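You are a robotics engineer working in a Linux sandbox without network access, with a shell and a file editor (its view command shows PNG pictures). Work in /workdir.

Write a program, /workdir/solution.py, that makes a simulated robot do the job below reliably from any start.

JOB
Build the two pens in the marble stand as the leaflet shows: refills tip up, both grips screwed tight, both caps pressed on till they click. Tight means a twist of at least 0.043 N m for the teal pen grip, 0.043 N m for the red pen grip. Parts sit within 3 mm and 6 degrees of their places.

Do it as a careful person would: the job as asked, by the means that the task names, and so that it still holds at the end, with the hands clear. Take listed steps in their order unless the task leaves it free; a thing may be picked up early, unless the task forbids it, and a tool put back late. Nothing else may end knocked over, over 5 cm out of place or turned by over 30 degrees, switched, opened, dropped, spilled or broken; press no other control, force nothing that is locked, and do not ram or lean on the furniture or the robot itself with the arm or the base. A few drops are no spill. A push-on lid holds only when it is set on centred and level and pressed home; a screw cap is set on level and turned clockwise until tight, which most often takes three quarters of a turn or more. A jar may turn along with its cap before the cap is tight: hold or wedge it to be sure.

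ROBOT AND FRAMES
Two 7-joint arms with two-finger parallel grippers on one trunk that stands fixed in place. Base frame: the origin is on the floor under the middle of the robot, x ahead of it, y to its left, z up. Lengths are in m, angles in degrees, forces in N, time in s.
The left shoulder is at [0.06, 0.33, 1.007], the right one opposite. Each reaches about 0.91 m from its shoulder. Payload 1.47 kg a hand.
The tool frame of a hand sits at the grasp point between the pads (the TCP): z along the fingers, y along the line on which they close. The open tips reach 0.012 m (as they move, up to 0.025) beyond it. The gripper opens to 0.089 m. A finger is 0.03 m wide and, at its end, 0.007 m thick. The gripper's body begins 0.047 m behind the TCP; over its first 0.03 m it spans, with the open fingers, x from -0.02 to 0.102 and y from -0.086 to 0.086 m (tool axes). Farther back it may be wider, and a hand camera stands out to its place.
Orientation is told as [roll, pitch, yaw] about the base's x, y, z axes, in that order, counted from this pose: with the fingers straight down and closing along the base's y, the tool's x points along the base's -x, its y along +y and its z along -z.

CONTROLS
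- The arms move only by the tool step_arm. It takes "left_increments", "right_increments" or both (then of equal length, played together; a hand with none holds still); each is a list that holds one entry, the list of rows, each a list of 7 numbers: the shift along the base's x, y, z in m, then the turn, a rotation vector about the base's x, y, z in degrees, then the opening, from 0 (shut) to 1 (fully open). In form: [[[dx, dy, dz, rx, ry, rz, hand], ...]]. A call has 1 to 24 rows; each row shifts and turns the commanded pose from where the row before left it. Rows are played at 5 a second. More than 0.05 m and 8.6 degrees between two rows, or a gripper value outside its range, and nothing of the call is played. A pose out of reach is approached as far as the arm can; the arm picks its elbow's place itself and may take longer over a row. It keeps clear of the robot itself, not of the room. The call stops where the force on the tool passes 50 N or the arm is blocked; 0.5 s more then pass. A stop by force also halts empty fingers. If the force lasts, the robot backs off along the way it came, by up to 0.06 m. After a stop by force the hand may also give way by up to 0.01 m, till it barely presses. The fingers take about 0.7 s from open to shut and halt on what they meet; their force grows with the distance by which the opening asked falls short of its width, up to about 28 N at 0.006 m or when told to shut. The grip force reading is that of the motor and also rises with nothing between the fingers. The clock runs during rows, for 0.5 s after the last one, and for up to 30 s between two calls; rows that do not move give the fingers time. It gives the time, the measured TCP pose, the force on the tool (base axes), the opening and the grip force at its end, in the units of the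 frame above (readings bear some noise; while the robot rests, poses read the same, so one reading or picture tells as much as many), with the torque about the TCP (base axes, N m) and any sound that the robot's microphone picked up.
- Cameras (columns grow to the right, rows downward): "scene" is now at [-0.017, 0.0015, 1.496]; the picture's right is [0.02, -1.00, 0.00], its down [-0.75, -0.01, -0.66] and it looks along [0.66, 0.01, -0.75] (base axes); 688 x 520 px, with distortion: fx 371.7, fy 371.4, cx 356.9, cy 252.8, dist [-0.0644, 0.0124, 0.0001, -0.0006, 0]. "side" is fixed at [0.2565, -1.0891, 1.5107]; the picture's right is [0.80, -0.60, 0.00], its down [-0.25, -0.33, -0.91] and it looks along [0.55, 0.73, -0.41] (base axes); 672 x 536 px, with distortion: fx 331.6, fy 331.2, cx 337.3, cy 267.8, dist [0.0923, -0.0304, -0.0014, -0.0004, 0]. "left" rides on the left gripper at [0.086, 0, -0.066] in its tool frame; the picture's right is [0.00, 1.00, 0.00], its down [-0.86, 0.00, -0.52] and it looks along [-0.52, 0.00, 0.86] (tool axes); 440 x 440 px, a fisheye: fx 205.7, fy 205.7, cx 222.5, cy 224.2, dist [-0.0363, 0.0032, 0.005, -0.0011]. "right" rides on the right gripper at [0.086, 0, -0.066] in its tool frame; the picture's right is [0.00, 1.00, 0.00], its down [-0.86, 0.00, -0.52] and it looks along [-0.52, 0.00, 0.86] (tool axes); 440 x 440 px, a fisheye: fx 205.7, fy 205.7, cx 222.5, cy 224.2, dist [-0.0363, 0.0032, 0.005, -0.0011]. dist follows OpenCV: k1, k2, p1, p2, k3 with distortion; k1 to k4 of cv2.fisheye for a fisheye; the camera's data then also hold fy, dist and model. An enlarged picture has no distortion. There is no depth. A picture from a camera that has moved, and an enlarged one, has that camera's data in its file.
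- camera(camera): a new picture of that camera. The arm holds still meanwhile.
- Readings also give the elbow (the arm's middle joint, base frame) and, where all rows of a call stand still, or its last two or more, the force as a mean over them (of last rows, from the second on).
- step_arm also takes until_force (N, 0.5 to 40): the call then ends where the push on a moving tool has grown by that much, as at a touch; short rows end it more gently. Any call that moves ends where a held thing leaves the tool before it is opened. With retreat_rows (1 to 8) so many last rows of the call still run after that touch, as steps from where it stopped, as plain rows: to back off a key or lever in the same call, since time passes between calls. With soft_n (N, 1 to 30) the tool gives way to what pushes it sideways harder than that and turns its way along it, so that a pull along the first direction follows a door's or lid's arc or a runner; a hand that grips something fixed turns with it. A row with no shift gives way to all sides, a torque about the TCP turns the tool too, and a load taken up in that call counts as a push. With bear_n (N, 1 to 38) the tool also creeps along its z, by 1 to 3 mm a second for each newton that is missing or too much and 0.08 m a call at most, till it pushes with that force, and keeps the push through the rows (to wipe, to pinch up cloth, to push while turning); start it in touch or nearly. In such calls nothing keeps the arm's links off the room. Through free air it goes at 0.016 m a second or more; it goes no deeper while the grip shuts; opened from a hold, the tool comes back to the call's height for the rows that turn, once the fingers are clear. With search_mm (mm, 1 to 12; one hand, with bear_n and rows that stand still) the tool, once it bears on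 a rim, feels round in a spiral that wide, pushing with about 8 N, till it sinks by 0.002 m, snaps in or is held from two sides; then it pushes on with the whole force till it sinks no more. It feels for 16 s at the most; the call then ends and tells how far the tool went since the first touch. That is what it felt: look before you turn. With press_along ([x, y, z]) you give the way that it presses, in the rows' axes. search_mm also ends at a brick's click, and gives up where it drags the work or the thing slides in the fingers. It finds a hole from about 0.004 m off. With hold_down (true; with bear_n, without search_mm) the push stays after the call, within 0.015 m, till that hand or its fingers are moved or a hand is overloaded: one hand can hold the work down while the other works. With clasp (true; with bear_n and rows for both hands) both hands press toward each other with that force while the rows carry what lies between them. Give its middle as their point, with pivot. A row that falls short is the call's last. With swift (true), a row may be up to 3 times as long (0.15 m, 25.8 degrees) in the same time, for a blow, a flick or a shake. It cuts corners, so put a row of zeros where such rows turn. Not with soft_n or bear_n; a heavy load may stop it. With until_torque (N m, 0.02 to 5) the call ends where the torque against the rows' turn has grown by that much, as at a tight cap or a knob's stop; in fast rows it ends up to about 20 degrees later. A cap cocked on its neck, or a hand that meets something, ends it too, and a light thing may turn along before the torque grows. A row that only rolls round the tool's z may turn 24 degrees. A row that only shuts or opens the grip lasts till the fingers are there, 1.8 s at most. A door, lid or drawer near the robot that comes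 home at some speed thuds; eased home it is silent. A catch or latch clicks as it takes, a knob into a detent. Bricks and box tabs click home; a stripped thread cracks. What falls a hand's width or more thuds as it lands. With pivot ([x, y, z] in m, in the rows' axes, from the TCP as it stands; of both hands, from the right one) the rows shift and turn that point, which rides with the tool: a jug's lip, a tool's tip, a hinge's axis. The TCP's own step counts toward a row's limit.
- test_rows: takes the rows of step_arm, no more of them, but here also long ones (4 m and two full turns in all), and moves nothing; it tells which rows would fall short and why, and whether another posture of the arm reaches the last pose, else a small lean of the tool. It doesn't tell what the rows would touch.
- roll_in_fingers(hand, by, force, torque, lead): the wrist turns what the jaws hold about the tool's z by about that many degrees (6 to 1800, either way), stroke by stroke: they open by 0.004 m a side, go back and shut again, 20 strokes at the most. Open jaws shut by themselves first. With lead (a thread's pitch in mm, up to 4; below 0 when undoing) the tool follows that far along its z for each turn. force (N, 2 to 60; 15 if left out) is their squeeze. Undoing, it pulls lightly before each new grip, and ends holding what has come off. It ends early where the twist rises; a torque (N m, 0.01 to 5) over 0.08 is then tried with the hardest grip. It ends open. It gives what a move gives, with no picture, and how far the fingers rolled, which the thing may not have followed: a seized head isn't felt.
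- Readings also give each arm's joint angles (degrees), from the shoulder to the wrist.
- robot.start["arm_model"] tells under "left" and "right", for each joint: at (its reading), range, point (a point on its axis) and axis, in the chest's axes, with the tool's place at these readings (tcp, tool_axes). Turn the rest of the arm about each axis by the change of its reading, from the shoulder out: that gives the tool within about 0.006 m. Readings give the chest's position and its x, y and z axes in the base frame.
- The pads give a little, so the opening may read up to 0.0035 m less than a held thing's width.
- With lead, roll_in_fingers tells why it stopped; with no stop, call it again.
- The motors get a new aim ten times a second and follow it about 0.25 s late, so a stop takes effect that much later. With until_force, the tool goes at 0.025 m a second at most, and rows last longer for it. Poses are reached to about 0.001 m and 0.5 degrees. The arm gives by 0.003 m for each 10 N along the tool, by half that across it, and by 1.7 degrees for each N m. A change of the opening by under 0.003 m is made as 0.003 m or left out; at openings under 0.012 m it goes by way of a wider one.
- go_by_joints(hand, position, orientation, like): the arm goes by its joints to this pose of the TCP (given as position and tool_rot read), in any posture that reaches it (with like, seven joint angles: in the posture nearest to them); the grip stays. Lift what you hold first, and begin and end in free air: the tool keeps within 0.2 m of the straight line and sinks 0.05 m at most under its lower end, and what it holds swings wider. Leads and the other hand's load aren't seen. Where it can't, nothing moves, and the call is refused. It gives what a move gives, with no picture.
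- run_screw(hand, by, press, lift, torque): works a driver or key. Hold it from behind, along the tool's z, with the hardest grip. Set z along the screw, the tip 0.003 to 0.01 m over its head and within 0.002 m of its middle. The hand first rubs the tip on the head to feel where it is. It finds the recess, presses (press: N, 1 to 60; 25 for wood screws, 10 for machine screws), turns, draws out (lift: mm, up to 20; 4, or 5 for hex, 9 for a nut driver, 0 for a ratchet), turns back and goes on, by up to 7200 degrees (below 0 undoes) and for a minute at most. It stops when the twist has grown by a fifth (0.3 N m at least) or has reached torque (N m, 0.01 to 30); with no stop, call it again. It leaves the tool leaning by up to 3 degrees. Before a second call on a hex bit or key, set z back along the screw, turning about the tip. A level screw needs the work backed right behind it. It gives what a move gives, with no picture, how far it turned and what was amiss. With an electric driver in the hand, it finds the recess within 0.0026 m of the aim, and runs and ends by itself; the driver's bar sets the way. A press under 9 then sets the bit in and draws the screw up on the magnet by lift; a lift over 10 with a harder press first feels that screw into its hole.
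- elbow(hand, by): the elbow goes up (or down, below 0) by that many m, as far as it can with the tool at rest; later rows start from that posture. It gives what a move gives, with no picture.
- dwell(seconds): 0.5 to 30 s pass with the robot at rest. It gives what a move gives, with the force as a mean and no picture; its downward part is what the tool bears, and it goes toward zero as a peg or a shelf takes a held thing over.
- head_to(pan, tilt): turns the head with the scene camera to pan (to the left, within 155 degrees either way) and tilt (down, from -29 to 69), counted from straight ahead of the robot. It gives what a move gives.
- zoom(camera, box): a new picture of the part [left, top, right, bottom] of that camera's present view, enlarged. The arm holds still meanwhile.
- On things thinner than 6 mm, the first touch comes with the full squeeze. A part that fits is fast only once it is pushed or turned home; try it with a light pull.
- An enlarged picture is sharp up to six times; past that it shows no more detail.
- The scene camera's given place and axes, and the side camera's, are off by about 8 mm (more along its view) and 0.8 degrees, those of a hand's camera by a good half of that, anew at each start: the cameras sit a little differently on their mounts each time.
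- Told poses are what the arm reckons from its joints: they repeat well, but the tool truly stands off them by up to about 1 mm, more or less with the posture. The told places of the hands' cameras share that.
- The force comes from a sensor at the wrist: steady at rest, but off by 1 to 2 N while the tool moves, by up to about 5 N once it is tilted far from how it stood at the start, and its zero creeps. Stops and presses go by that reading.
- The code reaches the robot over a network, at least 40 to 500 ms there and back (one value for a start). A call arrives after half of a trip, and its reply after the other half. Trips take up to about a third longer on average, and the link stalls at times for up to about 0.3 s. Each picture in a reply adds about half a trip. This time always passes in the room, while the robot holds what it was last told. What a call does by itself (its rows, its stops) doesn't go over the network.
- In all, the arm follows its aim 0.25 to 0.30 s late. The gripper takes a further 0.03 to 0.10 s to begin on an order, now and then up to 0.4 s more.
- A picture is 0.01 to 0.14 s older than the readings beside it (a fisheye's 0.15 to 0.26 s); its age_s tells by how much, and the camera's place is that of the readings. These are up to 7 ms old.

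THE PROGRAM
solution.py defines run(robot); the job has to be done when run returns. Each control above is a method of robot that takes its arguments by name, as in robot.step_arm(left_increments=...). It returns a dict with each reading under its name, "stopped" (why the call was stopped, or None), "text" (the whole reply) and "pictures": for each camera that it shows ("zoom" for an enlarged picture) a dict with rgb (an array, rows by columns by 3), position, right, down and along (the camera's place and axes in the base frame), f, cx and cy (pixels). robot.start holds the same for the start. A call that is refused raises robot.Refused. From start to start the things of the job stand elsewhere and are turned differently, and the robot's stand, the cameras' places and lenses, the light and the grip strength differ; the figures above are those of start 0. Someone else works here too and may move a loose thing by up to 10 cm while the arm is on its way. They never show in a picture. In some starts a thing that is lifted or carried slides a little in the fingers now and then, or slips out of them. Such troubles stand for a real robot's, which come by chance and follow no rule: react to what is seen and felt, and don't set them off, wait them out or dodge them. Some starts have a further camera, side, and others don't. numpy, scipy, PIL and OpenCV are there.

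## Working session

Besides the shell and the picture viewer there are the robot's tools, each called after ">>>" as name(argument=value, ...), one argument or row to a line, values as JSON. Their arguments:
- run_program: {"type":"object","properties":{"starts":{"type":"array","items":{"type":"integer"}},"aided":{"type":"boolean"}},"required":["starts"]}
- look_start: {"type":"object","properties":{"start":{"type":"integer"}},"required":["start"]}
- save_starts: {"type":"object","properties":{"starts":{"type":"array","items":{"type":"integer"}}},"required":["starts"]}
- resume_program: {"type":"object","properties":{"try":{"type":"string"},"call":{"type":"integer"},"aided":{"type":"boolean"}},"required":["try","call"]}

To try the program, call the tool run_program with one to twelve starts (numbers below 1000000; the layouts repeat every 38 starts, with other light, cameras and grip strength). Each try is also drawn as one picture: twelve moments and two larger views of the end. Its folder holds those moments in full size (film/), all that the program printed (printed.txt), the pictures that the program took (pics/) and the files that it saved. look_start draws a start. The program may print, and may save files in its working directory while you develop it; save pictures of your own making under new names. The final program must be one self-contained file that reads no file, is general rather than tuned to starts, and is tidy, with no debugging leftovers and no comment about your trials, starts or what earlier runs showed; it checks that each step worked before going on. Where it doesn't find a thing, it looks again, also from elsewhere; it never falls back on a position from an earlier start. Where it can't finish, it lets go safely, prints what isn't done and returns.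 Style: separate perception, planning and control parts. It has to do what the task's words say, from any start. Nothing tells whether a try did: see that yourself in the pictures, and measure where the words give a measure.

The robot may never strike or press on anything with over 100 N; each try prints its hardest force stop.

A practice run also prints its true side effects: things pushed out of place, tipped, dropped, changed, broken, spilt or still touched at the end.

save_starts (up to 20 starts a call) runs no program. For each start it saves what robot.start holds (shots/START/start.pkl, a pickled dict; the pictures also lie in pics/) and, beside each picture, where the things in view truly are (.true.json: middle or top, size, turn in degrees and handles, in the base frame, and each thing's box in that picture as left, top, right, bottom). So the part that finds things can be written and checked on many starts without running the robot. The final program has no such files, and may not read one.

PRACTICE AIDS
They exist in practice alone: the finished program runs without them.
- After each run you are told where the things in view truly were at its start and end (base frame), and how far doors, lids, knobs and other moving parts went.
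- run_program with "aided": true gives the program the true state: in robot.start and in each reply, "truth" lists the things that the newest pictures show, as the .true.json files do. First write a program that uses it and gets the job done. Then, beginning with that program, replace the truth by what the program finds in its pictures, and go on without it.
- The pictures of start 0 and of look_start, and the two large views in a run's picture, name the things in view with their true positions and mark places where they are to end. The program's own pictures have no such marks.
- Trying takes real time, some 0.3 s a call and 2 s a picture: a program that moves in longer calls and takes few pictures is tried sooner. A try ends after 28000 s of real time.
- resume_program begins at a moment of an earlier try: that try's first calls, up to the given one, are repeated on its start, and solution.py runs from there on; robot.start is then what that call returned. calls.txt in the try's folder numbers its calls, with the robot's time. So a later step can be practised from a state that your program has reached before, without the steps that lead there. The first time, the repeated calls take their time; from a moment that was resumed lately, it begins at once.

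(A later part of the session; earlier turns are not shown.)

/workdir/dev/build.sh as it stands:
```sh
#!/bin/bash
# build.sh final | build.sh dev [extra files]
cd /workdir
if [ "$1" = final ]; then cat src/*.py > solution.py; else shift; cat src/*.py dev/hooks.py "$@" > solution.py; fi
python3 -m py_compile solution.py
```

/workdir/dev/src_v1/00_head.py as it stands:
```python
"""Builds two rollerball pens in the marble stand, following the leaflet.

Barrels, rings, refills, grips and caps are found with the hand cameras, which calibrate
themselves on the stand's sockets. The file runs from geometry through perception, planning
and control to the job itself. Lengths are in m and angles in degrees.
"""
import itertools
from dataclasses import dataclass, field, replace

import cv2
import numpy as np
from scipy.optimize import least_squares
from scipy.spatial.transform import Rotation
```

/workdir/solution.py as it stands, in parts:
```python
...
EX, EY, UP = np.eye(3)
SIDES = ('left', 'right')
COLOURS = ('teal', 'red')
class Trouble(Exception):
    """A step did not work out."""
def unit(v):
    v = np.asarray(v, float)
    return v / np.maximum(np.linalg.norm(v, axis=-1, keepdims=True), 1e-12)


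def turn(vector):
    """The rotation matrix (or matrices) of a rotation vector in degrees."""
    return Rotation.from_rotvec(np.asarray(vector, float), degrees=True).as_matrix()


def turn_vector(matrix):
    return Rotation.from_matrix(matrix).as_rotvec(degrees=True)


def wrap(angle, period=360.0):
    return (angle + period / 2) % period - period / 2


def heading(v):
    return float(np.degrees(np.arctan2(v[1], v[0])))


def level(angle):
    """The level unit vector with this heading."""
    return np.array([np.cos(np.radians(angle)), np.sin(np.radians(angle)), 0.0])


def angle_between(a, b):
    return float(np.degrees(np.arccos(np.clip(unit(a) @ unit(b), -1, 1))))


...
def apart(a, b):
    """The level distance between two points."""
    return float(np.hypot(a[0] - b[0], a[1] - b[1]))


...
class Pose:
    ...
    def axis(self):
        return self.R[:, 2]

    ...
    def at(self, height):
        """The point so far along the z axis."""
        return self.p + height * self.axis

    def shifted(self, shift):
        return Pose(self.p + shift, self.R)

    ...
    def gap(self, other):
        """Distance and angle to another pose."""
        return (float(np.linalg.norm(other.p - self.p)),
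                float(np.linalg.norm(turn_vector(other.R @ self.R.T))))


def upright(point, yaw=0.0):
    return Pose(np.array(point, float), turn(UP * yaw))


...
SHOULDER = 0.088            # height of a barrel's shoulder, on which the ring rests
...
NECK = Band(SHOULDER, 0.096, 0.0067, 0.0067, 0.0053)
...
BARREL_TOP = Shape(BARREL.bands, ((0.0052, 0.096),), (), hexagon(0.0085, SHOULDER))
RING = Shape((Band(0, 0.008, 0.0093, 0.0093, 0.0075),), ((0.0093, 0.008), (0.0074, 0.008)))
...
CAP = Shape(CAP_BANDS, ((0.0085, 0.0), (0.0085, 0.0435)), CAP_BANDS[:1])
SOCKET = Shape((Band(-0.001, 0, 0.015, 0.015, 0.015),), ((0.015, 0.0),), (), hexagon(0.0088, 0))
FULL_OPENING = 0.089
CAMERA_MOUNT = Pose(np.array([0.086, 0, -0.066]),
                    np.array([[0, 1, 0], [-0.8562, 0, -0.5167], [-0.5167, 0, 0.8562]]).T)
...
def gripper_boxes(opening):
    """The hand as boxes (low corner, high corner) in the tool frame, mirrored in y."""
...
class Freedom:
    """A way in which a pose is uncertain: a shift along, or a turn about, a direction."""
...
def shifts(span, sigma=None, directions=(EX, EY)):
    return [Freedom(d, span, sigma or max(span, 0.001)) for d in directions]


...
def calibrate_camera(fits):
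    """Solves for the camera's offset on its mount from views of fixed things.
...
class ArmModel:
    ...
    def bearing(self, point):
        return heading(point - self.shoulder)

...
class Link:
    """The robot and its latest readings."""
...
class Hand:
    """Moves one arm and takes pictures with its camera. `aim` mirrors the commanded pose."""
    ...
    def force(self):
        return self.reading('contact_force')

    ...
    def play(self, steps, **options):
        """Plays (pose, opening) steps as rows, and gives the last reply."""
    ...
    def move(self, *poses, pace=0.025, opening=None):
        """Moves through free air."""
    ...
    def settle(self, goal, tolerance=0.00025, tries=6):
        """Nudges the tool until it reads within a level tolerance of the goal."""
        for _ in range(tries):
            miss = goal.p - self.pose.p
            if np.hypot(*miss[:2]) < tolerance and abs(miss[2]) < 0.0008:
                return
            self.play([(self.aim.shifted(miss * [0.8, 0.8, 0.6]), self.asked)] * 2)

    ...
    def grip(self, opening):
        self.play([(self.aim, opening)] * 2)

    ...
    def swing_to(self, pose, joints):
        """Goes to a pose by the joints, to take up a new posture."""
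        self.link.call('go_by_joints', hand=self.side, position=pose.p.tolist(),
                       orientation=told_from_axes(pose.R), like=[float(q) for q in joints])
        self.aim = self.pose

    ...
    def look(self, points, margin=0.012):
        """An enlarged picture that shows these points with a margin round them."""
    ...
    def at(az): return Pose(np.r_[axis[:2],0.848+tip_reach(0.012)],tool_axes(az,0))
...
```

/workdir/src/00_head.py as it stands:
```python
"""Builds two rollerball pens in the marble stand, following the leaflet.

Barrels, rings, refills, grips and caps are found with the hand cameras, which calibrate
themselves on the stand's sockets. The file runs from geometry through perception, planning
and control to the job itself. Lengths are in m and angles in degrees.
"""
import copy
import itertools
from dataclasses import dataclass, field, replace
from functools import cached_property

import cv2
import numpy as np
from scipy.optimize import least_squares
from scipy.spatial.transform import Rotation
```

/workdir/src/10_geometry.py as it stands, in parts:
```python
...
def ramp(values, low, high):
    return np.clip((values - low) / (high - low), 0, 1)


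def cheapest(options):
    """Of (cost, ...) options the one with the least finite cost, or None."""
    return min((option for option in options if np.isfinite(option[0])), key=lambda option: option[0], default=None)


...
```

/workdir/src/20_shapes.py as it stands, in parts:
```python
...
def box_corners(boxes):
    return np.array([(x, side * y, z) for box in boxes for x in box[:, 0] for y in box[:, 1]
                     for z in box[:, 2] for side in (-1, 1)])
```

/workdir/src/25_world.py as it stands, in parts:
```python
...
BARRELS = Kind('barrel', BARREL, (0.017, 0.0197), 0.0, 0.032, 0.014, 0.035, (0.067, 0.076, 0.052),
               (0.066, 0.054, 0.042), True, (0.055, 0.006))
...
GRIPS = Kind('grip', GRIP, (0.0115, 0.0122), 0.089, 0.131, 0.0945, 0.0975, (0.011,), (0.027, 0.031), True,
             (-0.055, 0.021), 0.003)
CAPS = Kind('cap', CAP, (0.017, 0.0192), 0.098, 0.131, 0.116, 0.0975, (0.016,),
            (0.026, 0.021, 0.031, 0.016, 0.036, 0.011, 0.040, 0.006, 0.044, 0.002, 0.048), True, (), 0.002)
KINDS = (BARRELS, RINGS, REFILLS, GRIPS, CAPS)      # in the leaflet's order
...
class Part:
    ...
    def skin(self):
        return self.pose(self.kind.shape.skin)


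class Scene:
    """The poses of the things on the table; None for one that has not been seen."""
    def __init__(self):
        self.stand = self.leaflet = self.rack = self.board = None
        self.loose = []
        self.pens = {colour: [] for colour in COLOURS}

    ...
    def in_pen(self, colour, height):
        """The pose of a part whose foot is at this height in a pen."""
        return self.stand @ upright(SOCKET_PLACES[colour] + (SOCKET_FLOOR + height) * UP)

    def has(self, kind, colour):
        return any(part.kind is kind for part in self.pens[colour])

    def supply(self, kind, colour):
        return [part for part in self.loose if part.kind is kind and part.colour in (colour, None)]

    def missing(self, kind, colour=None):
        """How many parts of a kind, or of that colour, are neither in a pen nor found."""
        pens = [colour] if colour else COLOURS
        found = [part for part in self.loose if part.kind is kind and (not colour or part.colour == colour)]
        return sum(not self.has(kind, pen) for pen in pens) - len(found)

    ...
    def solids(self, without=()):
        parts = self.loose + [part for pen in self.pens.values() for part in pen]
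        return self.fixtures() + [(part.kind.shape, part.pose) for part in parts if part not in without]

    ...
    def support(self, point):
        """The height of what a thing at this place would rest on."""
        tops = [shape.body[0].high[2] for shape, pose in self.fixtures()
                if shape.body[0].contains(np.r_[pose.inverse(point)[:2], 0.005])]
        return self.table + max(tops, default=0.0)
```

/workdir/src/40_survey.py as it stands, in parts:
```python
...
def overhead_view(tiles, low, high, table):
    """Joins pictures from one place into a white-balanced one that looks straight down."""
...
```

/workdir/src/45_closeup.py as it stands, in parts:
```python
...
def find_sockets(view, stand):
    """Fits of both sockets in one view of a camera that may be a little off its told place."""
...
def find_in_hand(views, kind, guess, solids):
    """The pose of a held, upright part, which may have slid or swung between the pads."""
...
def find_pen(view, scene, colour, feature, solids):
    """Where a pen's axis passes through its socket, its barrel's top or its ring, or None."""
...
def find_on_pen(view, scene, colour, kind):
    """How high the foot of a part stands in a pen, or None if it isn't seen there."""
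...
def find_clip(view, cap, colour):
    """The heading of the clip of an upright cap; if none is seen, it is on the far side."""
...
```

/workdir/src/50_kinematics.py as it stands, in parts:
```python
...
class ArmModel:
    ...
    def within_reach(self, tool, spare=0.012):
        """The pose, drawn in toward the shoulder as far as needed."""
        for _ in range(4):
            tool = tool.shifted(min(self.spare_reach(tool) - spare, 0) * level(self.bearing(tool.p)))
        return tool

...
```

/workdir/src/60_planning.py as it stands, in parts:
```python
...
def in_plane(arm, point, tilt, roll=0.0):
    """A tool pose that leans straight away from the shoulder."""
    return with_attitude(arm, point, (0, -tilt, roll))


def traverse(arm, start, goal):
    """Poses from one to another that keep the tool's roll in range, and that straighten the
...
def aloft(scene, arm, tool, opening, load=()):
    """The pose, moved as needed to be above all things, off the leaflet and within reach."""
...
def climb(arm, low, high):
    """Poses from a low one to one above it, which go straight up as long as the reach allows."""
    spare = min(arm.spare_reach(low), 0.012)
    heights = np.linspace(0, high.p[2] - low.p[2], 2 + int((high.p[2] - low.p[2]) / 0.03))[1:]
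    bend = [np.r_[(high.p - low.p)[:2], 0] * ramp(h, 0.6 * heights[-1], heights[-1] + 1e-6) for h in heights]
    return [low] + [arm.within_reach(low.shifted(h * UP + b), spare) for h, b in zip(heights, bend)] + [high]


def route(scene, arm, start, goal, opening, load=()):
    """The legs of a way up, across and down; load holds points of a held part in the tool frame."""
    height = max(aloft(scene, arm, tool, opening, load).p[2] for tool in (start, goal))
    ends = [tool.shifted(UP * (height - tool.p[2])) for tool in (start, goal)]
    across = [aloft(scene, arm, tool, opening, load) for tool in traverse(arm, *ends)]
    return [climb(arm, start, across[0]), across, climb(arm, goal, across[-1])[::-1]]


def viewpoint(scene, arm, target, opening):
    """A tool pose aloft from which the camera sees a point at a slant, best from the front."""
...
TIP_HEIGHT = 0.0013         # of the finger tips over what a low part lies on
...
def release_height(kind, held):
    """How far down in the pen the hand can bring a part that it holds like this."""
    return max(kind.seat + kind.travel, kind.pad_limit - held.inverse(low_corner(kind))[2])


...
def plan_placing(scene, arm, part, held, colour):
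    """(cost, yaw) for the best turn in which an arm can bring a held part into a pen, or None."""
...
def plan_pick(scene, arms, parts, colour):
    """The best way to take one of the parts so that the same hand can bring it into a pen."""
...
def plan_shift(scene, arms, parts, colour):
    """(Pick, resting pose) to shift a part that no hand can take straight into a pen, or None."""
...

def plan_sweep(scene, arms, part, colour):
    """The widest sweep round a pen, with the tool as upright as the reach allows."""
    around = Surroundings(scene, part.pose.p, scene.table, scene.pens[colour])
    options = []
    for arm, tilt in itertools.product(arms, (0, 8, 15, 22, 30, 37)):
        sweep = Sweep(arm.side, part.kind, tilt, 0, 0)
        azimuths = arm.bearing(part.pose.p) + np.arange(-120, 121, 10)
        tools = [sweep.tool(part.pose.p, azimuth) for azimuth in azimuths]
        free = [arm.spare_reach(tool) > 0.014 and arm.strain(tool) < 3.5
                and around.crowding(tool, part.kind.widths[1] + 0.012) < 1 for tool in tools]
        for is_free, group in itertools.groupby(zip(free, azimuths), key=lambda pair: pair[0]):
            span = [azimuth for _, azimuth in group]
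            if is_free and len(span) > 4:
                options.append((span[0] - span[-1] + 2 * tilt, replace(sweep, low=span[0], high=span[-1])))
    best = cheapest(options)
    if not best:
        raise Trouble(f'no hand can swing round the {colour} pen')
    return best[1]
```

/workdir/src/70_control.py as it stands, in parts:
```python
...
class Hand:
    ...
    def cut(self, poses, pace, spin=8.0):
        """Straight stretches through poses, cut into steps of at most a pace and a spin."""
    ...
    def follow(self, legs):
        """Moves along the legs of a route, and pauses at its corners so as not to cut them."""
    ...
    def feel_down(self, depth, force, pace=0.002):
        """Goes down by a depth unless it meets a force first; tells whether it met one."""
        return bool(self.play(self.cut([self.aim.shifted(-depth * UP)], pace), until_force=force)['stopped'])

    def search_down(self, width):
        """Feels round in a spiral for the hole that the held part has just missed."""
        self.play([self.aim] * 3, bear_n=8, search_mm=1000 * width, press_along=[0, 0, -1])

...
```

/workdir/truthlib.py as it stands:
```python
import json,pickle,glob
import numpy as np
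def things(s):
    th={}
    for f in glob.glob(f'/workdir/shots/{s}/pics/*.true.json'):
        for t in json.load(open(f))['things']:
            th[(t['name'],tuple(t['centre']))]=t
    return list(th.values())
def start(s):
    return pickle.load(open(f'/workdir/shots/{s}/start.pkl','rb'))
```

```bash
cd /workdir && cat > src/75_workshop.py <<'E'


# ======================================================================================
# Control: both hands at the table
# ======================================================================================

TABLE_GUESS = 0.74          # only starts the search; the height is measured on the stand
HIGH = 1.12                 # at this height the hands clear everything on the tables


@dataclass
class Load:
    """A part in a hand."""
    hand: Hand
    part: Part
    held: Pose              # its pose in the tool frame
    width: float            # the opening read when it was gripped


class Workshop:
    """Moves the hands about the table, looks at it, and takes things up and puts them down."""

    def __init__(self, robot):
        link = Link(robot)
        self.hands = {side: Hand(link, side) for side in SIDES}
        self.arms = [hand.arm for hand in self.hands.values()]
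        self.scene = Scene()
        self.load = None

    def outline(self, hand):
        """Points of what a hand holds, in its tool frame."""
        return [self.load.held(self.load.part.kind.shape.skin)] if self.load and self.load.hand is hand else []

    def travel(self, hand, goal, opening=None):
        """Goes over the things to a pose; the fingers take a new opening on the way, once aloft."""
        widest = max(hand.asked, opening or 0)
        up, *rest = route(self.scene, hand.arm, hand.aim, goal, widest, self.outline(hand))
        if opening is None or abs(opening - hand.asked) < 0.001:
            return hand.follow([up, *rest])
        hand.follow([up])
        hand.asked = opening
        hand.follow(rest)
        if abs(hand.opening - opening) > 0.002:
            hand.grip(opening)

    def parking(self, hand):
        return in_plane(hand.arm, [0.36, 0.46 * np.sign(hand.arm.shoulder[1]), HIGH], 12)

    def take_over(self, side):
        """Gets the other hand out of the way and gives this one."""
        other = self.hands[SIDES[side == 'left']]
        if other.pose.gap(self.parking(other))[0] > 0.02:
            self.travel(other, self.parking(other))
        return self.hands[side]

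    def get_ready(self):
        """Raises both hands and brings the arms into a posture with the elbows up."""
        for hand in self.hands.values():
            hand.move(hand.arm.within_reach(hand.aim.shifted(UP * (HIGH + 0.01 - hand.aim.p[2]))), pace=0.04)
        waiting = sorted(self.hands.values(), key=lambda hand: abs(hand.pose.p[1]))
        for (x, y), hand in itertools.product(((0.45, 0.30), (0.48, 0.22), (0.42, 0.40)), list(waiting)):
            pose = in_plane(hand.arm, [x, y * np.sign(hand.arm.shoulder[1]), HIGH + 0.01], 15)
            if hand in waiting:
                with contextlib.suppress(Trouble):
                    hand.swing_to(pose, [hand.arm.bearing(pose.p), -20, 0, 115, 0, 70, 0])
                    waiting.remove(hand)
        for hand in waiting:
            hand.move(*traverse(hand.arm, hand.aim, self.parking(hand))[1:], pace=0.04)

    def overhead(self, hand, low, high, table):
        """An overhead view of a stretch of the table, from where the hand is."""
        ys = np.linspace(low[1], high[1], 1 + round((high[1] - low[1]) / 0.3))
        tiles = [hand.look([(x, y, table) for x in (low[0], high[0]) for y in pair], 0.008) for pair in zip(ys[:-1], ys[1:])]
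        return overhead_view(tiles, low, high, table)

    def find_stand(self):
        """Looks for the stand with either hand, from several places."""
        for (x, y), hand in itertools.product(((0.50, 0.17), (0.58, 0.25), (0.42, 0.14)), self.hands.values()):
            pose = hand.arm.within_reach(in_plane(hand.arm, [x, y * np.sign(hand.arm.shoulder[1]), HIGH], 15))
            hand.move(*traverse(hand.arm, hand.aim, pose)[1:], pace=0.04)
            self.scene.stand = find_stand([self.overhead(hand, (0.45, -0.33), (0.95, 0.33), TABLE_GUESS)], TABLE_GUESS)
            if self.scene.stand:
                return
        raise Trouble('the stand was not found')

    def calibrate(self, hand):
        """Finds how a hand's camera sits on its mount, and with that the stand's exact place."""
        scene, fits = self.scene, ([], [])
        hand.correction = Pose(np.zeros(3))
        top = scene.stand.at(STAND_TOP)
        for tilt, roll, back in ((30, 0, 0.02), (18, 55, 0.02), (8, 0, 0.06), (18, -55, 0.02), (45, 0, 0.02)):
            pose = in_plane(hand.arm, top - back * level(hand.arm.bearing(top)), tilt, roll)
            self.travel(hand, aloft(scene, hand.arm, pose, FULL_OPENING))
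            view = hand.look([scene.stand(place + STAND_TOP * UP) for place in SOCKET_PLACES.values()], 0.035)
            for found, fit in zip(fits, find_sockets(view, scene.stand)):
                found += [fit] if fit.quality > 0.7 else []
        if min(map(len, fits)) < 3:
            raise Trouble(f'the {hand.side} camera did not see the sockets')
        correction, (teal, red), scatter = calibrate_camera(fits)
        if scatter > 4 or abs(apart(teal, red) - apart(*SOCKET_PLACES.values())) > 0.002:
            raise Trouble(f'the views of the {hand.side} camera do not agree')
        hand.correction = correction
        scene.stand = upright((teal + red) / 2 - STAND_TOP * UP, heading(teal - red) - 90)

    def close_up(self, place, reach):
        hands = sorted(self.hands.values(), key=lambda hand: apart(hand.pose.p, place))
        return [hand.look(place, reach) for hand in hands]

    def survey(self):
        """Looks over the whole table with both hands; from other places while parts are missing."""
        scene = self.scene
        for x, y, height in ((-0.15, 0.16, 0.32), (-0.07, 0.22, 0.30), (-0.24, 0.13, 0.28)):
            for hand in sorted(self.hands.values(), key=lambda hand: abs(hand.pose.p[1])):
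                point = scene.stand([x, y * np.sign(hand.arm.shoulder[1]), height])
                point[1] = np.sign(hand.arm.shoulder[1]) * max(np.sign(hand.arm.shoulder[1]) * point[1], 0.08)
                self.travel(hand, aloft(scene, hand.arm, in_plane(hand.arm, point, 18), hand.asked, self.outline(hand)))
            low, high = scene.stand.p[:2] + (-0.26, -0.31), scene.stand.p[:2] + (0.17, 0.36)
            views = [self.overhead(hand, low, high, scene.table) for hand in self.hands.values()]
            scene.in_hand = [self.load.part] if self.load else []
            survey(scene, views, self.close_up)
            if all(scene.missing(kind) <= 0 for kind in KINDS):
                return

    def refind(self, hand, part, span):
        pose = refind(hand.look(part.skin, span + 0.006), self.scene, part, span)
        if not pose:
            raise Trouble(f'the {part.kind.name} is not where it was')
        part.pose = pose

    def hover(self, hand, tool, part, opening):
        """The pose above a grasp at which the finger tips clear the part."""
        tips = tool(box_corners(gripper_boxes(opening)[:1]))[:, 2].min()
        return hand.arm.within_reach(tool.shifted(UP * (part.skin[:, 2].max() + 0.012 - tips)), 0.004)

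    def take(self, pick):
        """Looks at a part from above and from close by, grips it and lifts it a little."""
        hand, part = self.take_over(pick.side), pick.part
        self.travel(hand, aloft(self.scene, hand.arm, pick.tool, pick.opening), pick.opening)
        self.refind(hand, part, 0.008)
        hand.follow([climb(hand.arm, self.hover(hand, pick.tool, part, pick.opening), hand.aim)[::-1]])
        self.refind(hand, part, 0.003)
        self.lower_fingers(hand, pick)
        tool = hand.pose
        hand.grip(0)
        if not part.kind.widths[0] - 0.004 < hand.opening < pick.width + 0.002:
            hand.grip(pick.opening)
            raise Trouble(f'the fingers did not close on the {part.kind.name}')
        held = tool.inverse @ part.pose
        self.load = Load(hand, part, held.shifted(-EY * held.at(part.kind.shape.length / 2)[1]), hand.opening)
        self.scene.loose.remove(part)
        hand.move(hand.aim.shifted(0.025 * UP), pace=0.005)
        self.check_load()

    def lower_fingers(self, hand, pick):
        """Brings the open fingers down round a part; round a low one until they touch what it lies on."""
        tool = pick.tool
        above = self.hover(hand, tool, pick.part, pick.opening)
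        hand.move(above)
        hand.settle(above, 0.0004)
        tips = tool(box_corners(gripper_boxes(pick.opening)[:1]))[:, 2].min()
        touching = tips - self.scene.support(pick.part.middle) < 0.0025
        hand.aim = hand.aim.shifted((tool.p - above.p) * [0, 0, 0])
        met = hand.feel_down(above.p[2] - tool.p[2] - 0.004, 3, pace=0.004)
        if not met:
            hand.settle(tool.shifted(0.004 * UP), 0.0004)
            met = hand.feel_down(0.008 if touching else 0.004, 3, pace=0.001)
        if met:
            hand.move(hand.aim.shifted(TIP_HEIGHT * UP))
        if hand.pose.p[2] > tool.p[2] + 0.0025:
            raise Trouble(f'the fingers met something beside the {pick.part.kind.name}')

    def check_load(self):
        if self.load.hand.opening < self.load.width - 0.0035:
            name, self.load = self.load.part.kind.name, None
            raise Trouble(f'the {name} slipped out of the fingers')

    def let_go(self, opening):
        """Opens the fingers and gives the part that they held."""
        load, self.load = self.load, None
        load.part.pose = load.hand.pose @ load.held
        load.hand.grip(opening)
        return load.part

    def put_down(self, rest):
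        """Sets the load down on the table in a pose."""
        load = self.load
        self.travel(load.hand, (rest @ load.held.inverse).shifted(0.02 * UP))
        self.check_load()
        load.hand.feel_down(0.026, 3)
        self.let_go(load.width + 0.016).pose = rest
        self.scene.loose.append(load.part)

    def inspect(self, hand, colour, low, high):
        """A slanting view of a stretch of a pen."""
        ends = [self.scene.in_pen(colour, height).p for height in (low, high)]
        self.travel(hand, viewpoint(self.scene, hand.arm, np.mean(ends, axis=0), hand.asked))
        return hand.look(ends, 0.02)
E
cat > src/80_job.py <<'E'


# ======================================================================================
# The job
# ======================================================================================

TIGHT = 0.07                # N m; the twist asked for, and room for the sensor's error
SOCKET_PLAY = 5.0           # how far tightening turns a barrel in its socket
CLIP_TOLERANCE = 2.0


class Job:
    """The leaflet's steps, each checked, and tried again after a fresh look if it goes wrong."""

    def __init__(self, robot):
        self.shop = Workshop(robot)
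        self.scene = self.shop.scene
        self.fastened = set()

    def steps_left(self):
        """(what, action, kind, colour) for all that is still to do, in the leaflet's order."""
        fastenings = {GRIPS: ('screwed tight', self.screw), CAPS: ('pressed on', self.press)}
        steps = []
        for kind, colour in itertools.product(KINDS, COLOURS):
            if not self.scene.has(kind, colour):
                steps.append((f"the {colour} pen's {kind.name} put in place", self.fit, kind, colour))
            if kind in fastenings and (kind, colour) not in self.fastened:
                steps.append((f"the {colour} pen's {kind.name} {fastenings[kind][0]}", fastenings[kind][1], kind, colour))
        return steps

    def prepare(self):
        self.shop.get_ready()
        self.shop.find_stand()
        for side in SIDES:
            self.shop.calibrate(self.shop.take_over(side))

    def work(self):
        self.prepare()
        failures, surveyed = {}, False
        while self.steps_left():
            what, action, kind, colour = self.steps_left()[0]
            try:
                if not surveyed:
                    self.shop.survey()
                    surveyed = True
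                action(kind, colour)
            except Trouble as trouble:
                print(f'Trouble with getting {what}: {trouble}.')
                failures[what] = failures.get(what, 0) + 1
                if failures[what] > 4:
                    return
                self.recover()
                surveyed = False

    def recover(self):
        shop = self.shop
        if shop.load:
            with contextlib.suppress(Trouble):
                shop.check_load()
        for hand in shop.hands.values():
            if not shop.outline(hand) and hand.asked == 0:
                hand.grip(hand.opening + 0.012)

    def finish(self):
        for hand in self.shop.hands.values():
            self.shop.travel(hand, self.shop.parking(hand))

    # ---- putting a part in place ----

    def fit(self, kind, colour):
        shop = self.shop
        if not shop.load:
            shop.take(self.choose(kind, colour))
        hand = shop.load.hand
        for attempt in range(3):
            if self.insert(colour, searching=attempt > 0):
                break
        else:
            raise Trouble('it does not go in')
        part = shop.let_go(kind.widths[1] + 0.012)
        height = self.height_on_pen(hand, kind, colour)
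        if height is None or abs(height - kind.seat - kind.travel) > 0.003:
            raise Trouble('it is not seen in its place')
        part.pose = self.scene.in_pen(colour, kind.seat + kind.travel)
        self.scene.pens[colour].append(part)

    def choose(self, kind, colour):
        """The pick of a part for a pen; a part that lies awkwardly is first shifted."""
        shop, parts = self.shop, self.scene.supply(kind, colour)
        if not parts:
            raise Trouble('the part was not found')
        pick = plan_pick(self.scene, shop.arms, parts, colour)
        shift = None if pick else plan_shift(self.scene, shop.arms, parts, colour)
        if shift:
            shop.take(shift[0])
            shop.put_down(shift[1])
            pick = plan_pick(self.scene, shop.arms, parts, colour)
        if not pick:
            raise Trouble('no hand can get at the part')
        return pick

    def insert(self, colour, searching):
        """Lines the load up with a pen and lowers it; tells whether it went in."""
        shop, scene, load = self.shop, self.scene, self.shop.load
        hand, kind = load.hand, load.part.kind
        placing = plan_placing(scene, hand.arm, load.part, load.held, colour)
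        if not placing:
            raise Trouble('the hand cannot bring it to the pen')
        over = scene.in_pen(colour, kind.entry + 0.008) @ upright(np.zeros(3), placing[1])
        tool = over @ load.held.inverse
        forward = unit(np.cross(UP, tool.R[:, 1]))
        shown = tool.shifted(forward * (-0.022 if forward @ ((tool @ CAMERA_MOUNT).p - over.p) > -0.015 else 0.022))
        shop.travel(hand, shown)
        shop.check_load()

        guess = hand.pose @ load.held
        target = scene.in_pen(colour, min(kind.entry, NECK.z1)).p
        views = [hand.look([guess.p, guess.at(min(kind.shape.length, 0.048)), target], 0.018)]
        if kind.shape.length > 0.05:
            views.append(hand.look([guess.p, guess.at(kind.shape.length)], 0.016))
        pose = find_in_hand(views, kind, views[0].tool @ load.held, scene.solids())
        if not pose:
            raise Trouble('it is not seen in the fingers')
        load.held = views[0].tool.inverse @ pose
        floor = find_pen(views[0], scene, colour, {BARRELS: SOCKET, CAPS: RING}.get(kind, BARREL_TOP), [(kind.shape, pose)])
        if floor is None:
            raise Trouble('the pen is not where it was')

        tool = Pose(floor + (kind.entry + 0.003) * UP, over.R) @ load.held.inverse
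        hand.move(tool.shifted(0.004 * UP), tool, pace=0.01)
        hand.settle(tool)

        def height():
            return (hand.pose @ load.held).p[2] - floor[2]

        low = release_height(kind, load.held)
        hand.feel_down(height() - low + 0.002, 3)
        if searching and height() > kind.engaged:
            hand.search_down(0.003)
            hand.feel_down(height() - low + 0.002, 3)
        shop.check_load()
        return height() < kind.engaged

    def height_on_pen(self, hand, kind, colour):
        low = STAND_TOP - SOCKET_FLOOR if kind is BARRELS else SHOULDER
        return find_on_pen(self.shop.inspect(hand, colour, low, kind.seat + kind.shape.length), self.scene, colour, kind)

    # ---- turning a part on its pen ----

    def reach_for(self, hand, sweep, part, azimuth, opening):
        """Brings the open fingers round the top part of a pen, and gives that part's foot."""
        shop = self.shop
        shop.travel(hand, shop.hover(hand, sweep.tool(part.pose.p, azimuth), part, opening), opening)
        view = hand.look(part.skin, 0.008)
        others = self.scene.solids([part])
        fit = fit_shape([view], part.kind.shape, part.pose, shifts(0.004) + [Freedom(UP, 0, 0.0003)], others)
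        if fit.quality < 0.45:
            raise Trouble('the pen is not where it was')
        tool = sweep.tool(fit.pose.p, azimuth)
        above = shop.hover(hand, tool, part, opening)
        hand.move(above)
        if hand.feel_down(above.p[2] - tool.p[2], 4, pace=0.004):
            raise Trouble('the fingers met something on the pen')
        hand.settle(tool)
        return fit.pose.p

    def clasp(self, hand, kind):
        hand.grip(0)
        if not kind.widths[0] - 0.004 < hand.opening < kind.widths[1] + 0.002:
            raise Trouble(f'the fingers did not close on the {kind.name}')

    def swing_round(self, hand, foot, by, step, **options):
        """Swings the tool round a pen's axis; tells whether something stopped it."""
        angles = np.linspace(0, by, 1 + int(np.ceil(abs(by) / step)))[1:]
        return bool(hand.play([hand.aim.turned(turn(UP * angle), foot) for angle in angles], **options)['stopped'])

    def screw(self, kind, colour):
        """Turns the grip stroke by stroke, until two strokes in a row meet the full twist at once."""
        part = self.scene.pens[colour][-1]
        sweep = plan_sweep(self.scene, self.shop.arms, part, colour)
        hand, opening, step = self.shop.take_over(sweep.side), kind.widths[1] + 0.012, 8 if sweep.tilt else 20
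        foot = self.reach_for(hand, sweep, part, sweep.high, opening)
        turned, firm = 0.0, 0
        while True:
            self.clasp(hand, kind)
            hand.play([hand.aim.shifted(-0.001 * UP)])
            if turned > 700:
                firm = firm + 1 if self.swing_round(hand, foot, -30, 3, until_torque=TIGHT) else 0
            stroke = 30 if firm else sweep.high - sweep.low - (30 if turned > 700 else 0)
            self.swing_round(hand, foot, -stroke, 5 if firm else step)
            turned += sweep.high - sweep.low
            if firm == 2:
                break
            hand.grip(opening)
            if turned > 2400:
                raise Trouble('it does not get tight')
            done = (sweep.high - heading(np.cross(UP, hand.aim.R[:, 1])) + 10) % 360 - 10
            self.swing_round(hand, foot, done, step)
            hand.move(sweep.tool(foot, sweep.high))
            hand.settle(sweep.tool(foot, sweep.high), 0.0004)
        self.swing_round(hand, foot, SOCKET_PLAY, 2.5)
        hand.grip(opening)
        height = self.height_on_pen(hand, kind, colour)
        if height is None or height > kind.seat + 0.0015:
            raise Trouble('it is not down on its seat')
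        part.pose = self.scene.in_pen(colour, kind.seat)
        self.fastened.add((kind, colour))

    def clip_error(self, hand, part, colour):
        """How far a cap has to be turned for its clip to face the front."""
        view = self.shop.inspect(hand, colour, SHOULDER, CAPS.seat + CAP.length)
        fit = fit_shape([view], CAP, part.pose, shifts(0.004) + [Freedom(UP, 0, 0.0005)], self.scene.solids([part]))
        if fit.quality < 0.45:
            raise Trouble('the cap is not seen on the pen')
        return wrap(self.scene.stand.yaw + 180 - find_clip(view, fit.pose, colour))

    def press(self, kind, colour):
        """Turns the loose cap until its clip faces the front, and presses it on till it clicks."""
        part = self.scene.pens[colour][-1]
        sweep = plan_sweep(self.scene, self.shop.arms, part, colour)
        hand, opening = self.shop.take_over(sweep.side), kind.widths[1] + 0.014
        front = self.scene.stand.yaw + 180
        for _ in range(7):
            error = self.clip_error(hand, part, colour)
            if abs(error) < CLIP_TOLERANCE:
                break
            azimuth, by = sweep.stroke_for(front - error, error)
            foot = self.reach_for(hand, sweep, part, azimuth, opening)
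            self.clasp(hand, kind)
            self.swing_round(hand, foot, by, 6)
            hand.grip(opening)
        else:
            raise Trouble('the clip does not come to the front')
        self.reach_for(hand, sweep, part, sweep.stroke_for(front, 0)[0], opening)
        self.clasp(hand, kind)
        clicked = self.push(hand, 30)
        hand.grip(opening)
        height = self.height_on_pen(hand, kind, colour)
        if not clicked or height is None or height > kind.seat + 0.001:
            raise Trouble('it did not click')
        part.pose = self.scene.in_pen(colour, kind.seat)
        self.fastened.add((kind, colour))

    def push(self, hand, limit):
        """Pushes straight down, harder and harder, until a click is heard; tells whether it was."""
        start, zero, clicked = hand.pose, hand.force[2], False
        for _ in range(25):
            drift = (hand.pose.p - start.p) * [1, 1, 0]
            reply = hand.play(hand.cut([hand.aim.shifted(-0.002 * UP - drift)] * 2, 0.001))
            clicked = bool(reply.get('heard'))
            if clicked or reply['stopped'] or hand.force[2] - zero > limit or hand.pose.p[2] < start.p[2] - 0.007:
                break
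        hand.play(hand.cut([Pose(np.r_[start.p[:2], hand.pose.p[2]], start.R)] * 2, 0.004))
        return clicked


def run(robot):
    job = Job(robot)
    try:
        job.work()
    except Trouble as trouble:
        print(f'Stopped: {trouble}.')
    with contextlib.suppress(Trouble):
        job.finish()
    for what, *_ in job.steps_left():
        print(f'Not done: {what}.')
E
python - <<'E'
p='/workdir/src/00_head.py'; s=open(p).read()
s=s.replace("import copy\n","import contextlib\nimport copy\n")
open(p,'w').write(s)
p='/workdir/src/25_world.py'; s=open(p).read()
s=s.replace("        self.loose = []\n","        self.loose, self.in_hand = [], []\n")
s=s.replace("for part in self.loose if part.kind is kind and (not colour","for part in self.loose + self.in_hand if part.kind is kind and (not colour")
s=s.replace("are neither in a pen nor found","are neither in a pen, nor in a hand, nor found")
open(p,'w').write(s)
p='/workdir/src/60_planning.py'; s=open(p).read()
s=s.replace('''

def plan_sweep(''','''
    def stroke_for(self, clip, by):
        """The azimuth at which to grip a cap and how far to turn it, best with the pads off its clip."""
        options = []
        for azimuth in np.arange(self.low, self.high + 1, 2.0):
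            part = np.clip(azimuth + by, self.low, self.high) - azimuth
            off_centre = abs(azimuth + part / 2 - (self.low + self.high) / 2)
            options.append((abs(by - part) / 25 + ramp(abs(wrap(azimuth - clip, 180)), 20, 40) + off_centre / 300, azimuth, part))
        return cheapest(options)[1:]


def plan_sweep(''')
open(p,'w').write(s)
p='/workdir/src/75_workshop.py'; s=open(p).read()
s=s.replace("        hand.aim = hand.aim.shifted((tool.p - above.p) * [0, 0, 0])\n","")
open(p,'w').write(s)
E
cat > dev/hooks.py <<'E'

# ---- development hooks (never part of the final file) ----
import pickle, time, traceback, builtins
DEV={'n':0,'truth':{},'calls':0,'clock':0,'fits':[]}
_log=open('log.txt','w')
def log(*a):
    builtins.print('[%d %.0f]'%(DEV['calls'],DEV['clock']),*a,file=_log,flush=True)
def print(*a):
    builtins.print('[%d]'%DEV['calls'],*a); log('!!!',*a)
def mm(v): return (np.asarray(v)*1000).round(1).tolist()
def _shape_name(shape):
    return next((k for k,v in globals().items() if v is shape and k.isupper()),'shape')
_fit_shape=fit_shape
def fit_shape(views,shape,guess,freedoms,solids=(),colour=None):
    fit=_fit_shape(views,shape,guess,freedoms,solids,colour)
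    DEV['n']+=1
    tags=[getattr(v,'tag','o') for v in views]
    log('  fit%d'%DEV['n'],_shape_name(shape),'q%.2f'%fit.quality,mm(fit.pose.p),'d',mm(fit.pose.p-guess.p),'ax',np.degrees(fit.pose.axis).round(1).tolist(),'yaw %.1f'%fit.pose.yaw,tags)
    P=lambda p:(p.p,p.R)
    DEV['fits'].append(dict(n=DEV['n'],tags=tags,shape=_shape_name(shape),guess=P(guess),pose=P(fit.pose),q=fit.quality,colour=colour,
        free=[(f.direction,f.span,f.sigma,f.pivot) for f in freedoms],solids=[(_shape_name(s),P(p)) for s,p in solids]))
    return fit
_look=Hand.look
def _look2(self,points,margin=0.012):
    v=_look(self,points,margin); v.tag=DEV['calls']
    DEV.setdefault('views',{})[v.tag]=dict(f=v.f,c=v.centre,cp=v.camera.p,cR=v.camera.R,tp=v.tool.p,tR=v.tool.R,op=v.opening,side=self.side,truth=DEV['truth'])
    return v
Hand.look=_look2
_call=Link.call
def _call2(self,control,**a):
    DEV['calls']+=1
    try: r=_call(self,control,**a)
    except Trouble as e: log('   refused',str(e)[:200]); raise
    DEV['clock']=r.get('clock',DEV['clock'])
    if r.get('truth'): DEV['truth']=r['truth']
    extra={k:v for k,v in r.items() if k not in('text','pictures','truth','clock','taken') and not k.startswith(('left','right','chest','head','stopped in')) and v}
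    if 'stopped' in extra: extra['stopped']=extra['stopped'][:110]
    if control!='zoom':
        s='left' if ('left_increments' in a or a.get('hand')=='left') else 'right'
        log('   .',s[0],control if control!='step_arm' else len(a[s+'_increments'][0]),{k:v for k,v in a.items() if 'incr' not in k and k not in('like','position','orientation','hand')} or '',mm(r[s+'_position']),'F',r[s+'_contact_force'],'T',r[s+'_torque'],'op',r[s+'_opening'],'q',[round(q) for q in r[s+'_joint angles']],extra or '')
    return r
Link.call=_call2
def _traced(owner,name,after=None):
    f=getattr(owner,name) if owner else globals()[name]
    def g(*a,**k):
        if owner: log('>>',name,*[x if isinstance(x,str) else getattr(x,'name',None) or getattr(x,'side','') for x in a[1:]])
        r=f(*a,**k)
        if after: log('<<',name,after(r,*a))
        return r
    if owner: setattr(owner,name,g)
    else: globals()[name]=g
def _true(word): return [(t['name'],mm(t['centre']),t.get('yaw'),t.get('tilt')) for t in DEV['truth'] if word in t['name'] and 'rack' not in t['name']]
def _parts(scene): return '\n'+'\n'.join('      %s %s %s ax %s'%(p.colour,p.kind.name,mm(p.middle),p.pose.axis.round(2)) for p in scene.loose)+'\n      '+str([(n,mm(p.p),round(p.yaw,1)) for n in('stand','leaflet','rack','board') for p in[getattr(scene,n)] if p])
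for _n in ('fit','screw','press','insert','recover','reach_for'): _traced(Job,_n)
for _n in ('take','put_down','inspect'): _traced(Workshop,_n)
_traced(Workshop,'calibrate',lambda r,s,h:(mm(h.correction.p),turn_vector(h.correction.R).round(2).tolist(),mm(s.scene.stand.p),round(s.scene.stand.yaw,2)))
_traced(None,'calibrate_camera',lambda r,*a:(mm(r[1]),round(r[2],2),list(map(len,a[0]))))
_traced(None,'survey',lambda r,scene,*a:_parts(scene))
_traced(None,'plan_pick',lambda r,*a:r and (r.side,'tilt',round(angle_between(r.held.axis,-UP)),'held',mm(r.held.p),'gap',r.gap,'az',round(heading(r.tool.R[:,0]))))
_traced(None,'plan_sweep',lambda r,*a:(r.side,r.tilt,round(r.low),round(r.high)))
_traced(None,'refind',lambda r,v,s,part,span:(r and mm(r.at(part.kind.shape.length/2)),sorted(_true(part.kind.name),key=lambda t:np.linalg.norm(np.array(t[1])/1000-part.middle))[:1]))
_traced(None,'find_in_hand',lambda r,v,kind,g,s:(r and mm(r.at(kind.shape.length/2)),'guess',mm(g.at(kind.shape.length/2)),sorted(_true(kind.name),key=lambda t:np.linalg.norm(np.array(t[1])/1000-g.p))[:1]))
_traced(None,'find_on_pen',lambda r,v,s,c,kind:(r and round((r-kind.seat)*1000,2),[t for t in _true(kind.name)+(_true('barrel') if kind is GRIPS else []) if apart(np.array(t[1])/1000,s.in_pen(c,0).p)<.02]))
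_traced(None,'find_clip',lambda r,v,cap,c:(round(r,1),_true(c+' pen cap')))
_run=run
def run(robot):
    try: _run(robot)
    except Exception:
        log(traceback.format_exc()); builtins.print(traceback.format_exc()[-900:])
    pickle.dump(dict(views=DEV.get('views'),fits=DEV['fits']),open('dev.pkl','wb'))
    builtins.print('clock',DEV['clock'],'calls',DEV['calls'])
E
dev/build.sh dev && python -m pyflakes solution.py 2>/dev/null | head
```

```text
(no output)
```

>>> run_program(
  starts=[40],
  aided=true,
)

```text
start 40: the program ran to its end; ended at 1509 s after 670 calls; force stops 0; side effects: pen teal cap is still touched; picture: runs/025_start40/film.png
truly, at the start (base frame, m): teal pen barrel middle [0.628, 0.183, 0.794], turned -71.0 degrees; brass ring middle [0.463, -0.203, 0.744], turned -42.0 degrees; pen refill middle [0.559, 0.214, 0.809], turned -71.0 degrees; red pen barrel middle [0.611, 0.232, 0.794], turned -71.0 degrees; brass ring middle [0.543, -0.106, 0.744], turned -178.0 degrees; pen refill middle [0.576, 0.165, 0.809], turned -71.0 degrees; teal pen grip middle [0.507, 0.196, 0.78], turned -71.0 degrees; teal pen cap middle [0.6, 0.043, 0.748], turned -169.0 degrees; red pen grip middle [0.524, 0.147, 0.78], turned -71.0 degrees; red pen cap middle [0.475, 0.039, 0.748], turned -155.0 degrees; barrel rack middle [0.568, 0.19, 0.754], turned -71.0 degrees; marble pen stand middle [0.67, -0.015, 0.76], turned -90.0 degrees; peg board middle [0.62, -0.2, 0.752], turned -90.0 degrees
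truly, at the end (base frame, m): teal pen barrel middle [0.67, 0.03, 0.796], turned -30.0 degrees; brass ring middle [0.67, 0.03, 0.84], turned -21.0 degrees; pen refill middle [0.671, -0.06, 0.816], turned -84.0 degrees; red pen barrel middle [0.67, -0.06, 0.796], turned -151.0 degrees; brass ring middle [0.67, -0.06, 0.84], turned -161.0 degrees; pen refill middle [0.67, 0.03, 0.816], turned -68.0 degrees; teal pen grip middle [0.67, 0.03, 0.856], turned -100.0 degrees; teal pen cap middle [0.379, 0.467, 1.1], turned -105.0 degrees; red pen grip middle [0.67, -0.06, 0.856], turned -82.0 degrees; red pen cap middle [0.475, 0.039, 0.748], turned -155.0 degrees; leaflet middle [0.546, 0.68, 0.873], turned 90.0 degrees
[486] Trouble with getting the teal pen's cap put in place: it does not go in.
[536] Trouble with getting the teal pen's cap put in place: it does not go in.
[579] Trouble with getting the teal pen's cap put in place: it does not go in.
[618] Trouble with getting the teal pen's cap put in place: it does not go in.
[666] Trouble with getting the teal pen's cap put in place: it does not go in.
[670] Not done: the teal pen's cap put in place.
[670] Not done: the teal pen's cap pressed on.
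[670] Not done: the red pen's cap put in place.
[670] Not done: the red pen's cap pressed on.
clock 1508.6 calls 670
```

```bash
cd /workdir
grep -v '   \. \|  fit' runs/025_start40/log.txt | cut -c1-230 | head -90
```

```text
[8 18] >> calibrate left
[18 41] << calibrate_camera ([[670.2, 30.0, 779.1], [669.9, -60.3, 779.1]], 1.22, [5, 5])
[18 41] << calibrate ([-2.6, -2.9, 3.8], [0.37, -0.28, -0.41], [670.0, -15.2, 739.1], -0.14)
[20 49] >> calibrate right
[32 76] << calibrate_camera ([[670.1, 30.0, 780.3], [669.6, -60.4, 780.3]], 1.21, [5, 5])
[32 76] << calibrate ([-0.3, -0.5, -0.8], [-0.12, -0.11, 0.44], [669.8, -15.2, 740.3], -0.32)
[48 85] << survey 
      red barrel [612.1, 231.9, 794.3] ax [0. 0. 1.]
      teal barrel [629.1, 182.8, 794.3] ax [0. 0. 1.]
      None refill [560.1, 213.9, 809.3] ax [0. 0. 1.]
      None refill [577.1, 164.8, 809.3] ax [0. 0. 1.]
      teal grip [508.2, 195.9, 780.3] ax [0. 0. 1.]
      red grip [525.2, 146.8, 780.3] ax [0. 0. 1.]
      teal cap [601.2, 39.0, 753.0] ax [ 0.2  -0.98 -0.03]
      red cap [478.6, 35.9, 753.5] ax [ 0.42 -0.91 -0.02]
      None ring [542.9, -106.3, 744.3] ax [0. 0. 1.]
      None ring [463.3, -202.7, 744.3] ax [0. 0. 1.]
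      [('stand', [669.8, -15.2, 740.3], -0.3), ('leaflet', [784.6, 59.3, 740.3], 8.6), ('rack', [568.6, 189.4, 740.3], 19.1), ('board', [620.1, -200.4, 740.3], -0.2)]
[48 85] >> fit barrel teal
[48 85] << plan_pick ('right', 'tilt', 22, 'held', [-36.5, 0.0, 89.0], 'gap', 0.007, 'az', 19)
[48 85] >> take right
[51 109] << refind ([627.8, 183.5, 794.3], [('teal pen barrel', [628.0, 183.0, 794.0], -71.0, 0)])
[53 112] << refind ([627.7, 183.3, 794.5], [('teal pen barrel', [628.0, 183.0, 794.0], -71.0, 0)])
[64 131] >> insert teal
[67 137] << find_in_hand ([659.4, 12.2, 836.8], 'guess', [659.4, 12.2, 836.8], [('teal pen barrel', [660.0, 12.0, 836.0], -30.0, 1)])
[74 154] >> inspect right teal  
[76 158] << find_on_pen (np.float64(-0.37), [('teal pen barrel', [670.0, 30.0, 796.0], -30.0, 0)])
[76 158] >> fit barrel red
[76 158] << plan_pick ('left', 'tilt', 14, 'held', [-24.4, 0.0, 91.9], 'gap', 0.007, 'az', 19)
[76 158] >> take left
[80 171] << refind ([611.0, 232.7, 794.2], [('red pen barrel', [611.0, 232.0, 794.0], -71.0, 0)])
[83 175] << refind ([610.9, 232.9, 794.0], [('red pen barrel', [611.0, 232.0, 794.0], -71.0, 0)])
[100 203] >> insert red
[104 212] << find_in_hand ([658.0, -39.9, 835.7], 'guess', [658.1, -40.4, 836.7], [('red pen barrel', [658.0, -40.0, 836.0], -151.0, 0)])
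[112 227] >> insert red
[115 231] << find_in_hand ([658.0, -40.6, 836.3], 'guess', [658.0, -40.7, 836.3], [('red pen barrel', [658.0, -41.0, 837.0], -150.0, 1)])
[126 253] >> inspect left red  
[128 257] << find_on_pen (np.float64(-0.4), [('red pen barrel', [670.0, -60.0, 796.0], -150.0, 0)])
[128 257] >> fit ring teal
[128 257] << plan_pick ('left', 'tilt', 14, 'held', [-8.6, 0.0, 28.4], 'gap', 0.007, 'az', -48)
[128 257] >> take left
[130 261] << refind ([463.0, -204.0, 744.2], [('brass ring', [463.0, -203.0, 744.0], -42.0, 0)])
[132 264] << refind ([463.5, -203.7, 743.8], [('brass ring', [463.0, -203.0, 744.0], -42.0, 0)])
[141 281] >> insert teal
[143 286] << find_in_hand ([650.9, 41.1, 856.4], 'guess', [651.0, 40.6, 856.5], [('brass ring', [650.0, 41.0, 856.0], -22.0, 0)])
[152 302] >> inspect left teal  
[154 305] << find_on_pen (np.float64(-0.82), [('brass ring', [669.0, 30.0, 840.0], -22.0, 0)])
[154 305] >> fit ring red
[154 305] << plan_pick ('left', 'tilt', 14, 'held', [-8.6, 0.0, 28.4], 'gap', 0.007, 'az', -48)
[154 305] >> take left
[156 309] << refind ([542.9, -106.6, 744.1], [('brass ring', [543.0, -106.0, 744.0], -178.0, 0)])
[158 312] << refind ([543.1, -106.3, 743.6], [('brass ring', [543.0, -106.0, 744.0], -178.0, 0)])
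[174 338] >> insert red
[176 343] << find_in_hand ([650.1, -49.2, 857.1], 'guess', [650.0, -49.6, 857.1], [('brass ring', [650.0, -49.0, 857.0], -161.0, 0)])
[185 359] >> inspect left red  
[187 362] << find_on_pen (np.float64(-0.8), [('brass ring', [670.0, -60.0, 840.0], -161.0, 0)])
[187 362] >> fit refill teal
[187 362] << plan_pick ('right', 'tilt', 22, 'held', [-44.4, 0.0, 108.1], 'gap', 0.007, 'az', 43)
[187 362] >> take right
[192 378] << refind ([575.9, 165.4, 809.4], [('pen refill', [576.0, 165.0, 809.0], -71.0, 0)])
[195 382] << refind ([576.1, 165.5, 809.4], [('pen refill', [576.0, 165.0, 809.0], -71.0, 0)])
[200 394] >> insert teal
[203 398] << find_in_hand ([651.3, 18.0, 915.4], 'guess', [651.6, 18.2, 915.4], [('pen refill', [651.0, 18.0, 915.0], -79.0, 0)])
[213 424] >> inspect right teal  
[215 427] << find_on_pen (np.float64(-0.66), [('pen refill', [670.0, 31.0, 816.0], -74.0, 0)])
[215 427] >> fit refill red
[215 427] << plan_pick ('right', 'tilt', 22, 'held', [-44.4, 0.0, 108.1], 'gap', 0.007, 'az', 43)
[215 427] >> take right
[219 434] << refind ([558.7, 214.6, 809.4], [('pen refill', [559.0, 214.0, 809.0], -71.0, 0)])
[221 436] << refind ([558.9, 214.5, 809.4], [('pen refill', [559.0, 214.0, 809.0], -71.0, 0)])
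[235 460] >> insert red
[238 466] << find_in_hand ([648.5, -68.7, 915.4], 'guess', [649.0, -68.0, 915.4], [('pen refill', [649.0, -68.0, 915.0], -90.0, 0)])
[242 483] >> inspect right red  
[244 486] << find_on_pen (np.float64(0.57), [('pen refill', [671.0, -61.0, 816.0], -84.0, 0)])
[244 486] >> fit grip teal
[244 486] << plan_pick ('right', 'tilt', 22, 'held', [-15.5, 0.0, 37.0], 'gap', 0.007, 'az', 55)
[244 486] >> take right
[246 490] << refind ([506.8, 196.3, 780.4], [('teal pen grip', [507.0, 196.0, 780.0], -71.0, 0)])
[248 493] << refind ([506.9, 196.3, 780.6], [('teal pen grip', [507.0, 196.0, 780.0], -71.0, 0)])
[265 521] >> insert teal
[267 525] << find_in_hand ([650.4, 21.7, 906.0], 'guess', [650.7, 21.3, 905.9], [('teal pen grip', [650.0, 21.0, 905.0], -100.0, 1)])
[271 537] >> inspect right teal  
[273 540] << find_on_pen (np.float64(1.24), [('teal pen grip', [670.0, 30.0, 859.0], -100.0, 0), ('teal pen barrel', [670.0, 30.0, 796.0], -30.0, 0)])
[273 540] >> screw grip teal
[273 540] << plan_sweep ('left', 0, -146, 94)
[274 547] >> reach_for left left   
[349 685] >> inspect left teal  
[351 690] << find_on_pen (np.float64(-0.12), [('teal pen grip', [670.0, 30.0, 856.0], -102.0, 0), ('teal pen barrel', [670.0, 30.0, 796.0], -32.0, 0)])
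[351 690] >> fit grip red
[351 690] << plan_pick ('right', 'tilt', 22, 'held', [-15.5, 0.0, 37.0], 'gap', 0.007, 'az', 31)
```

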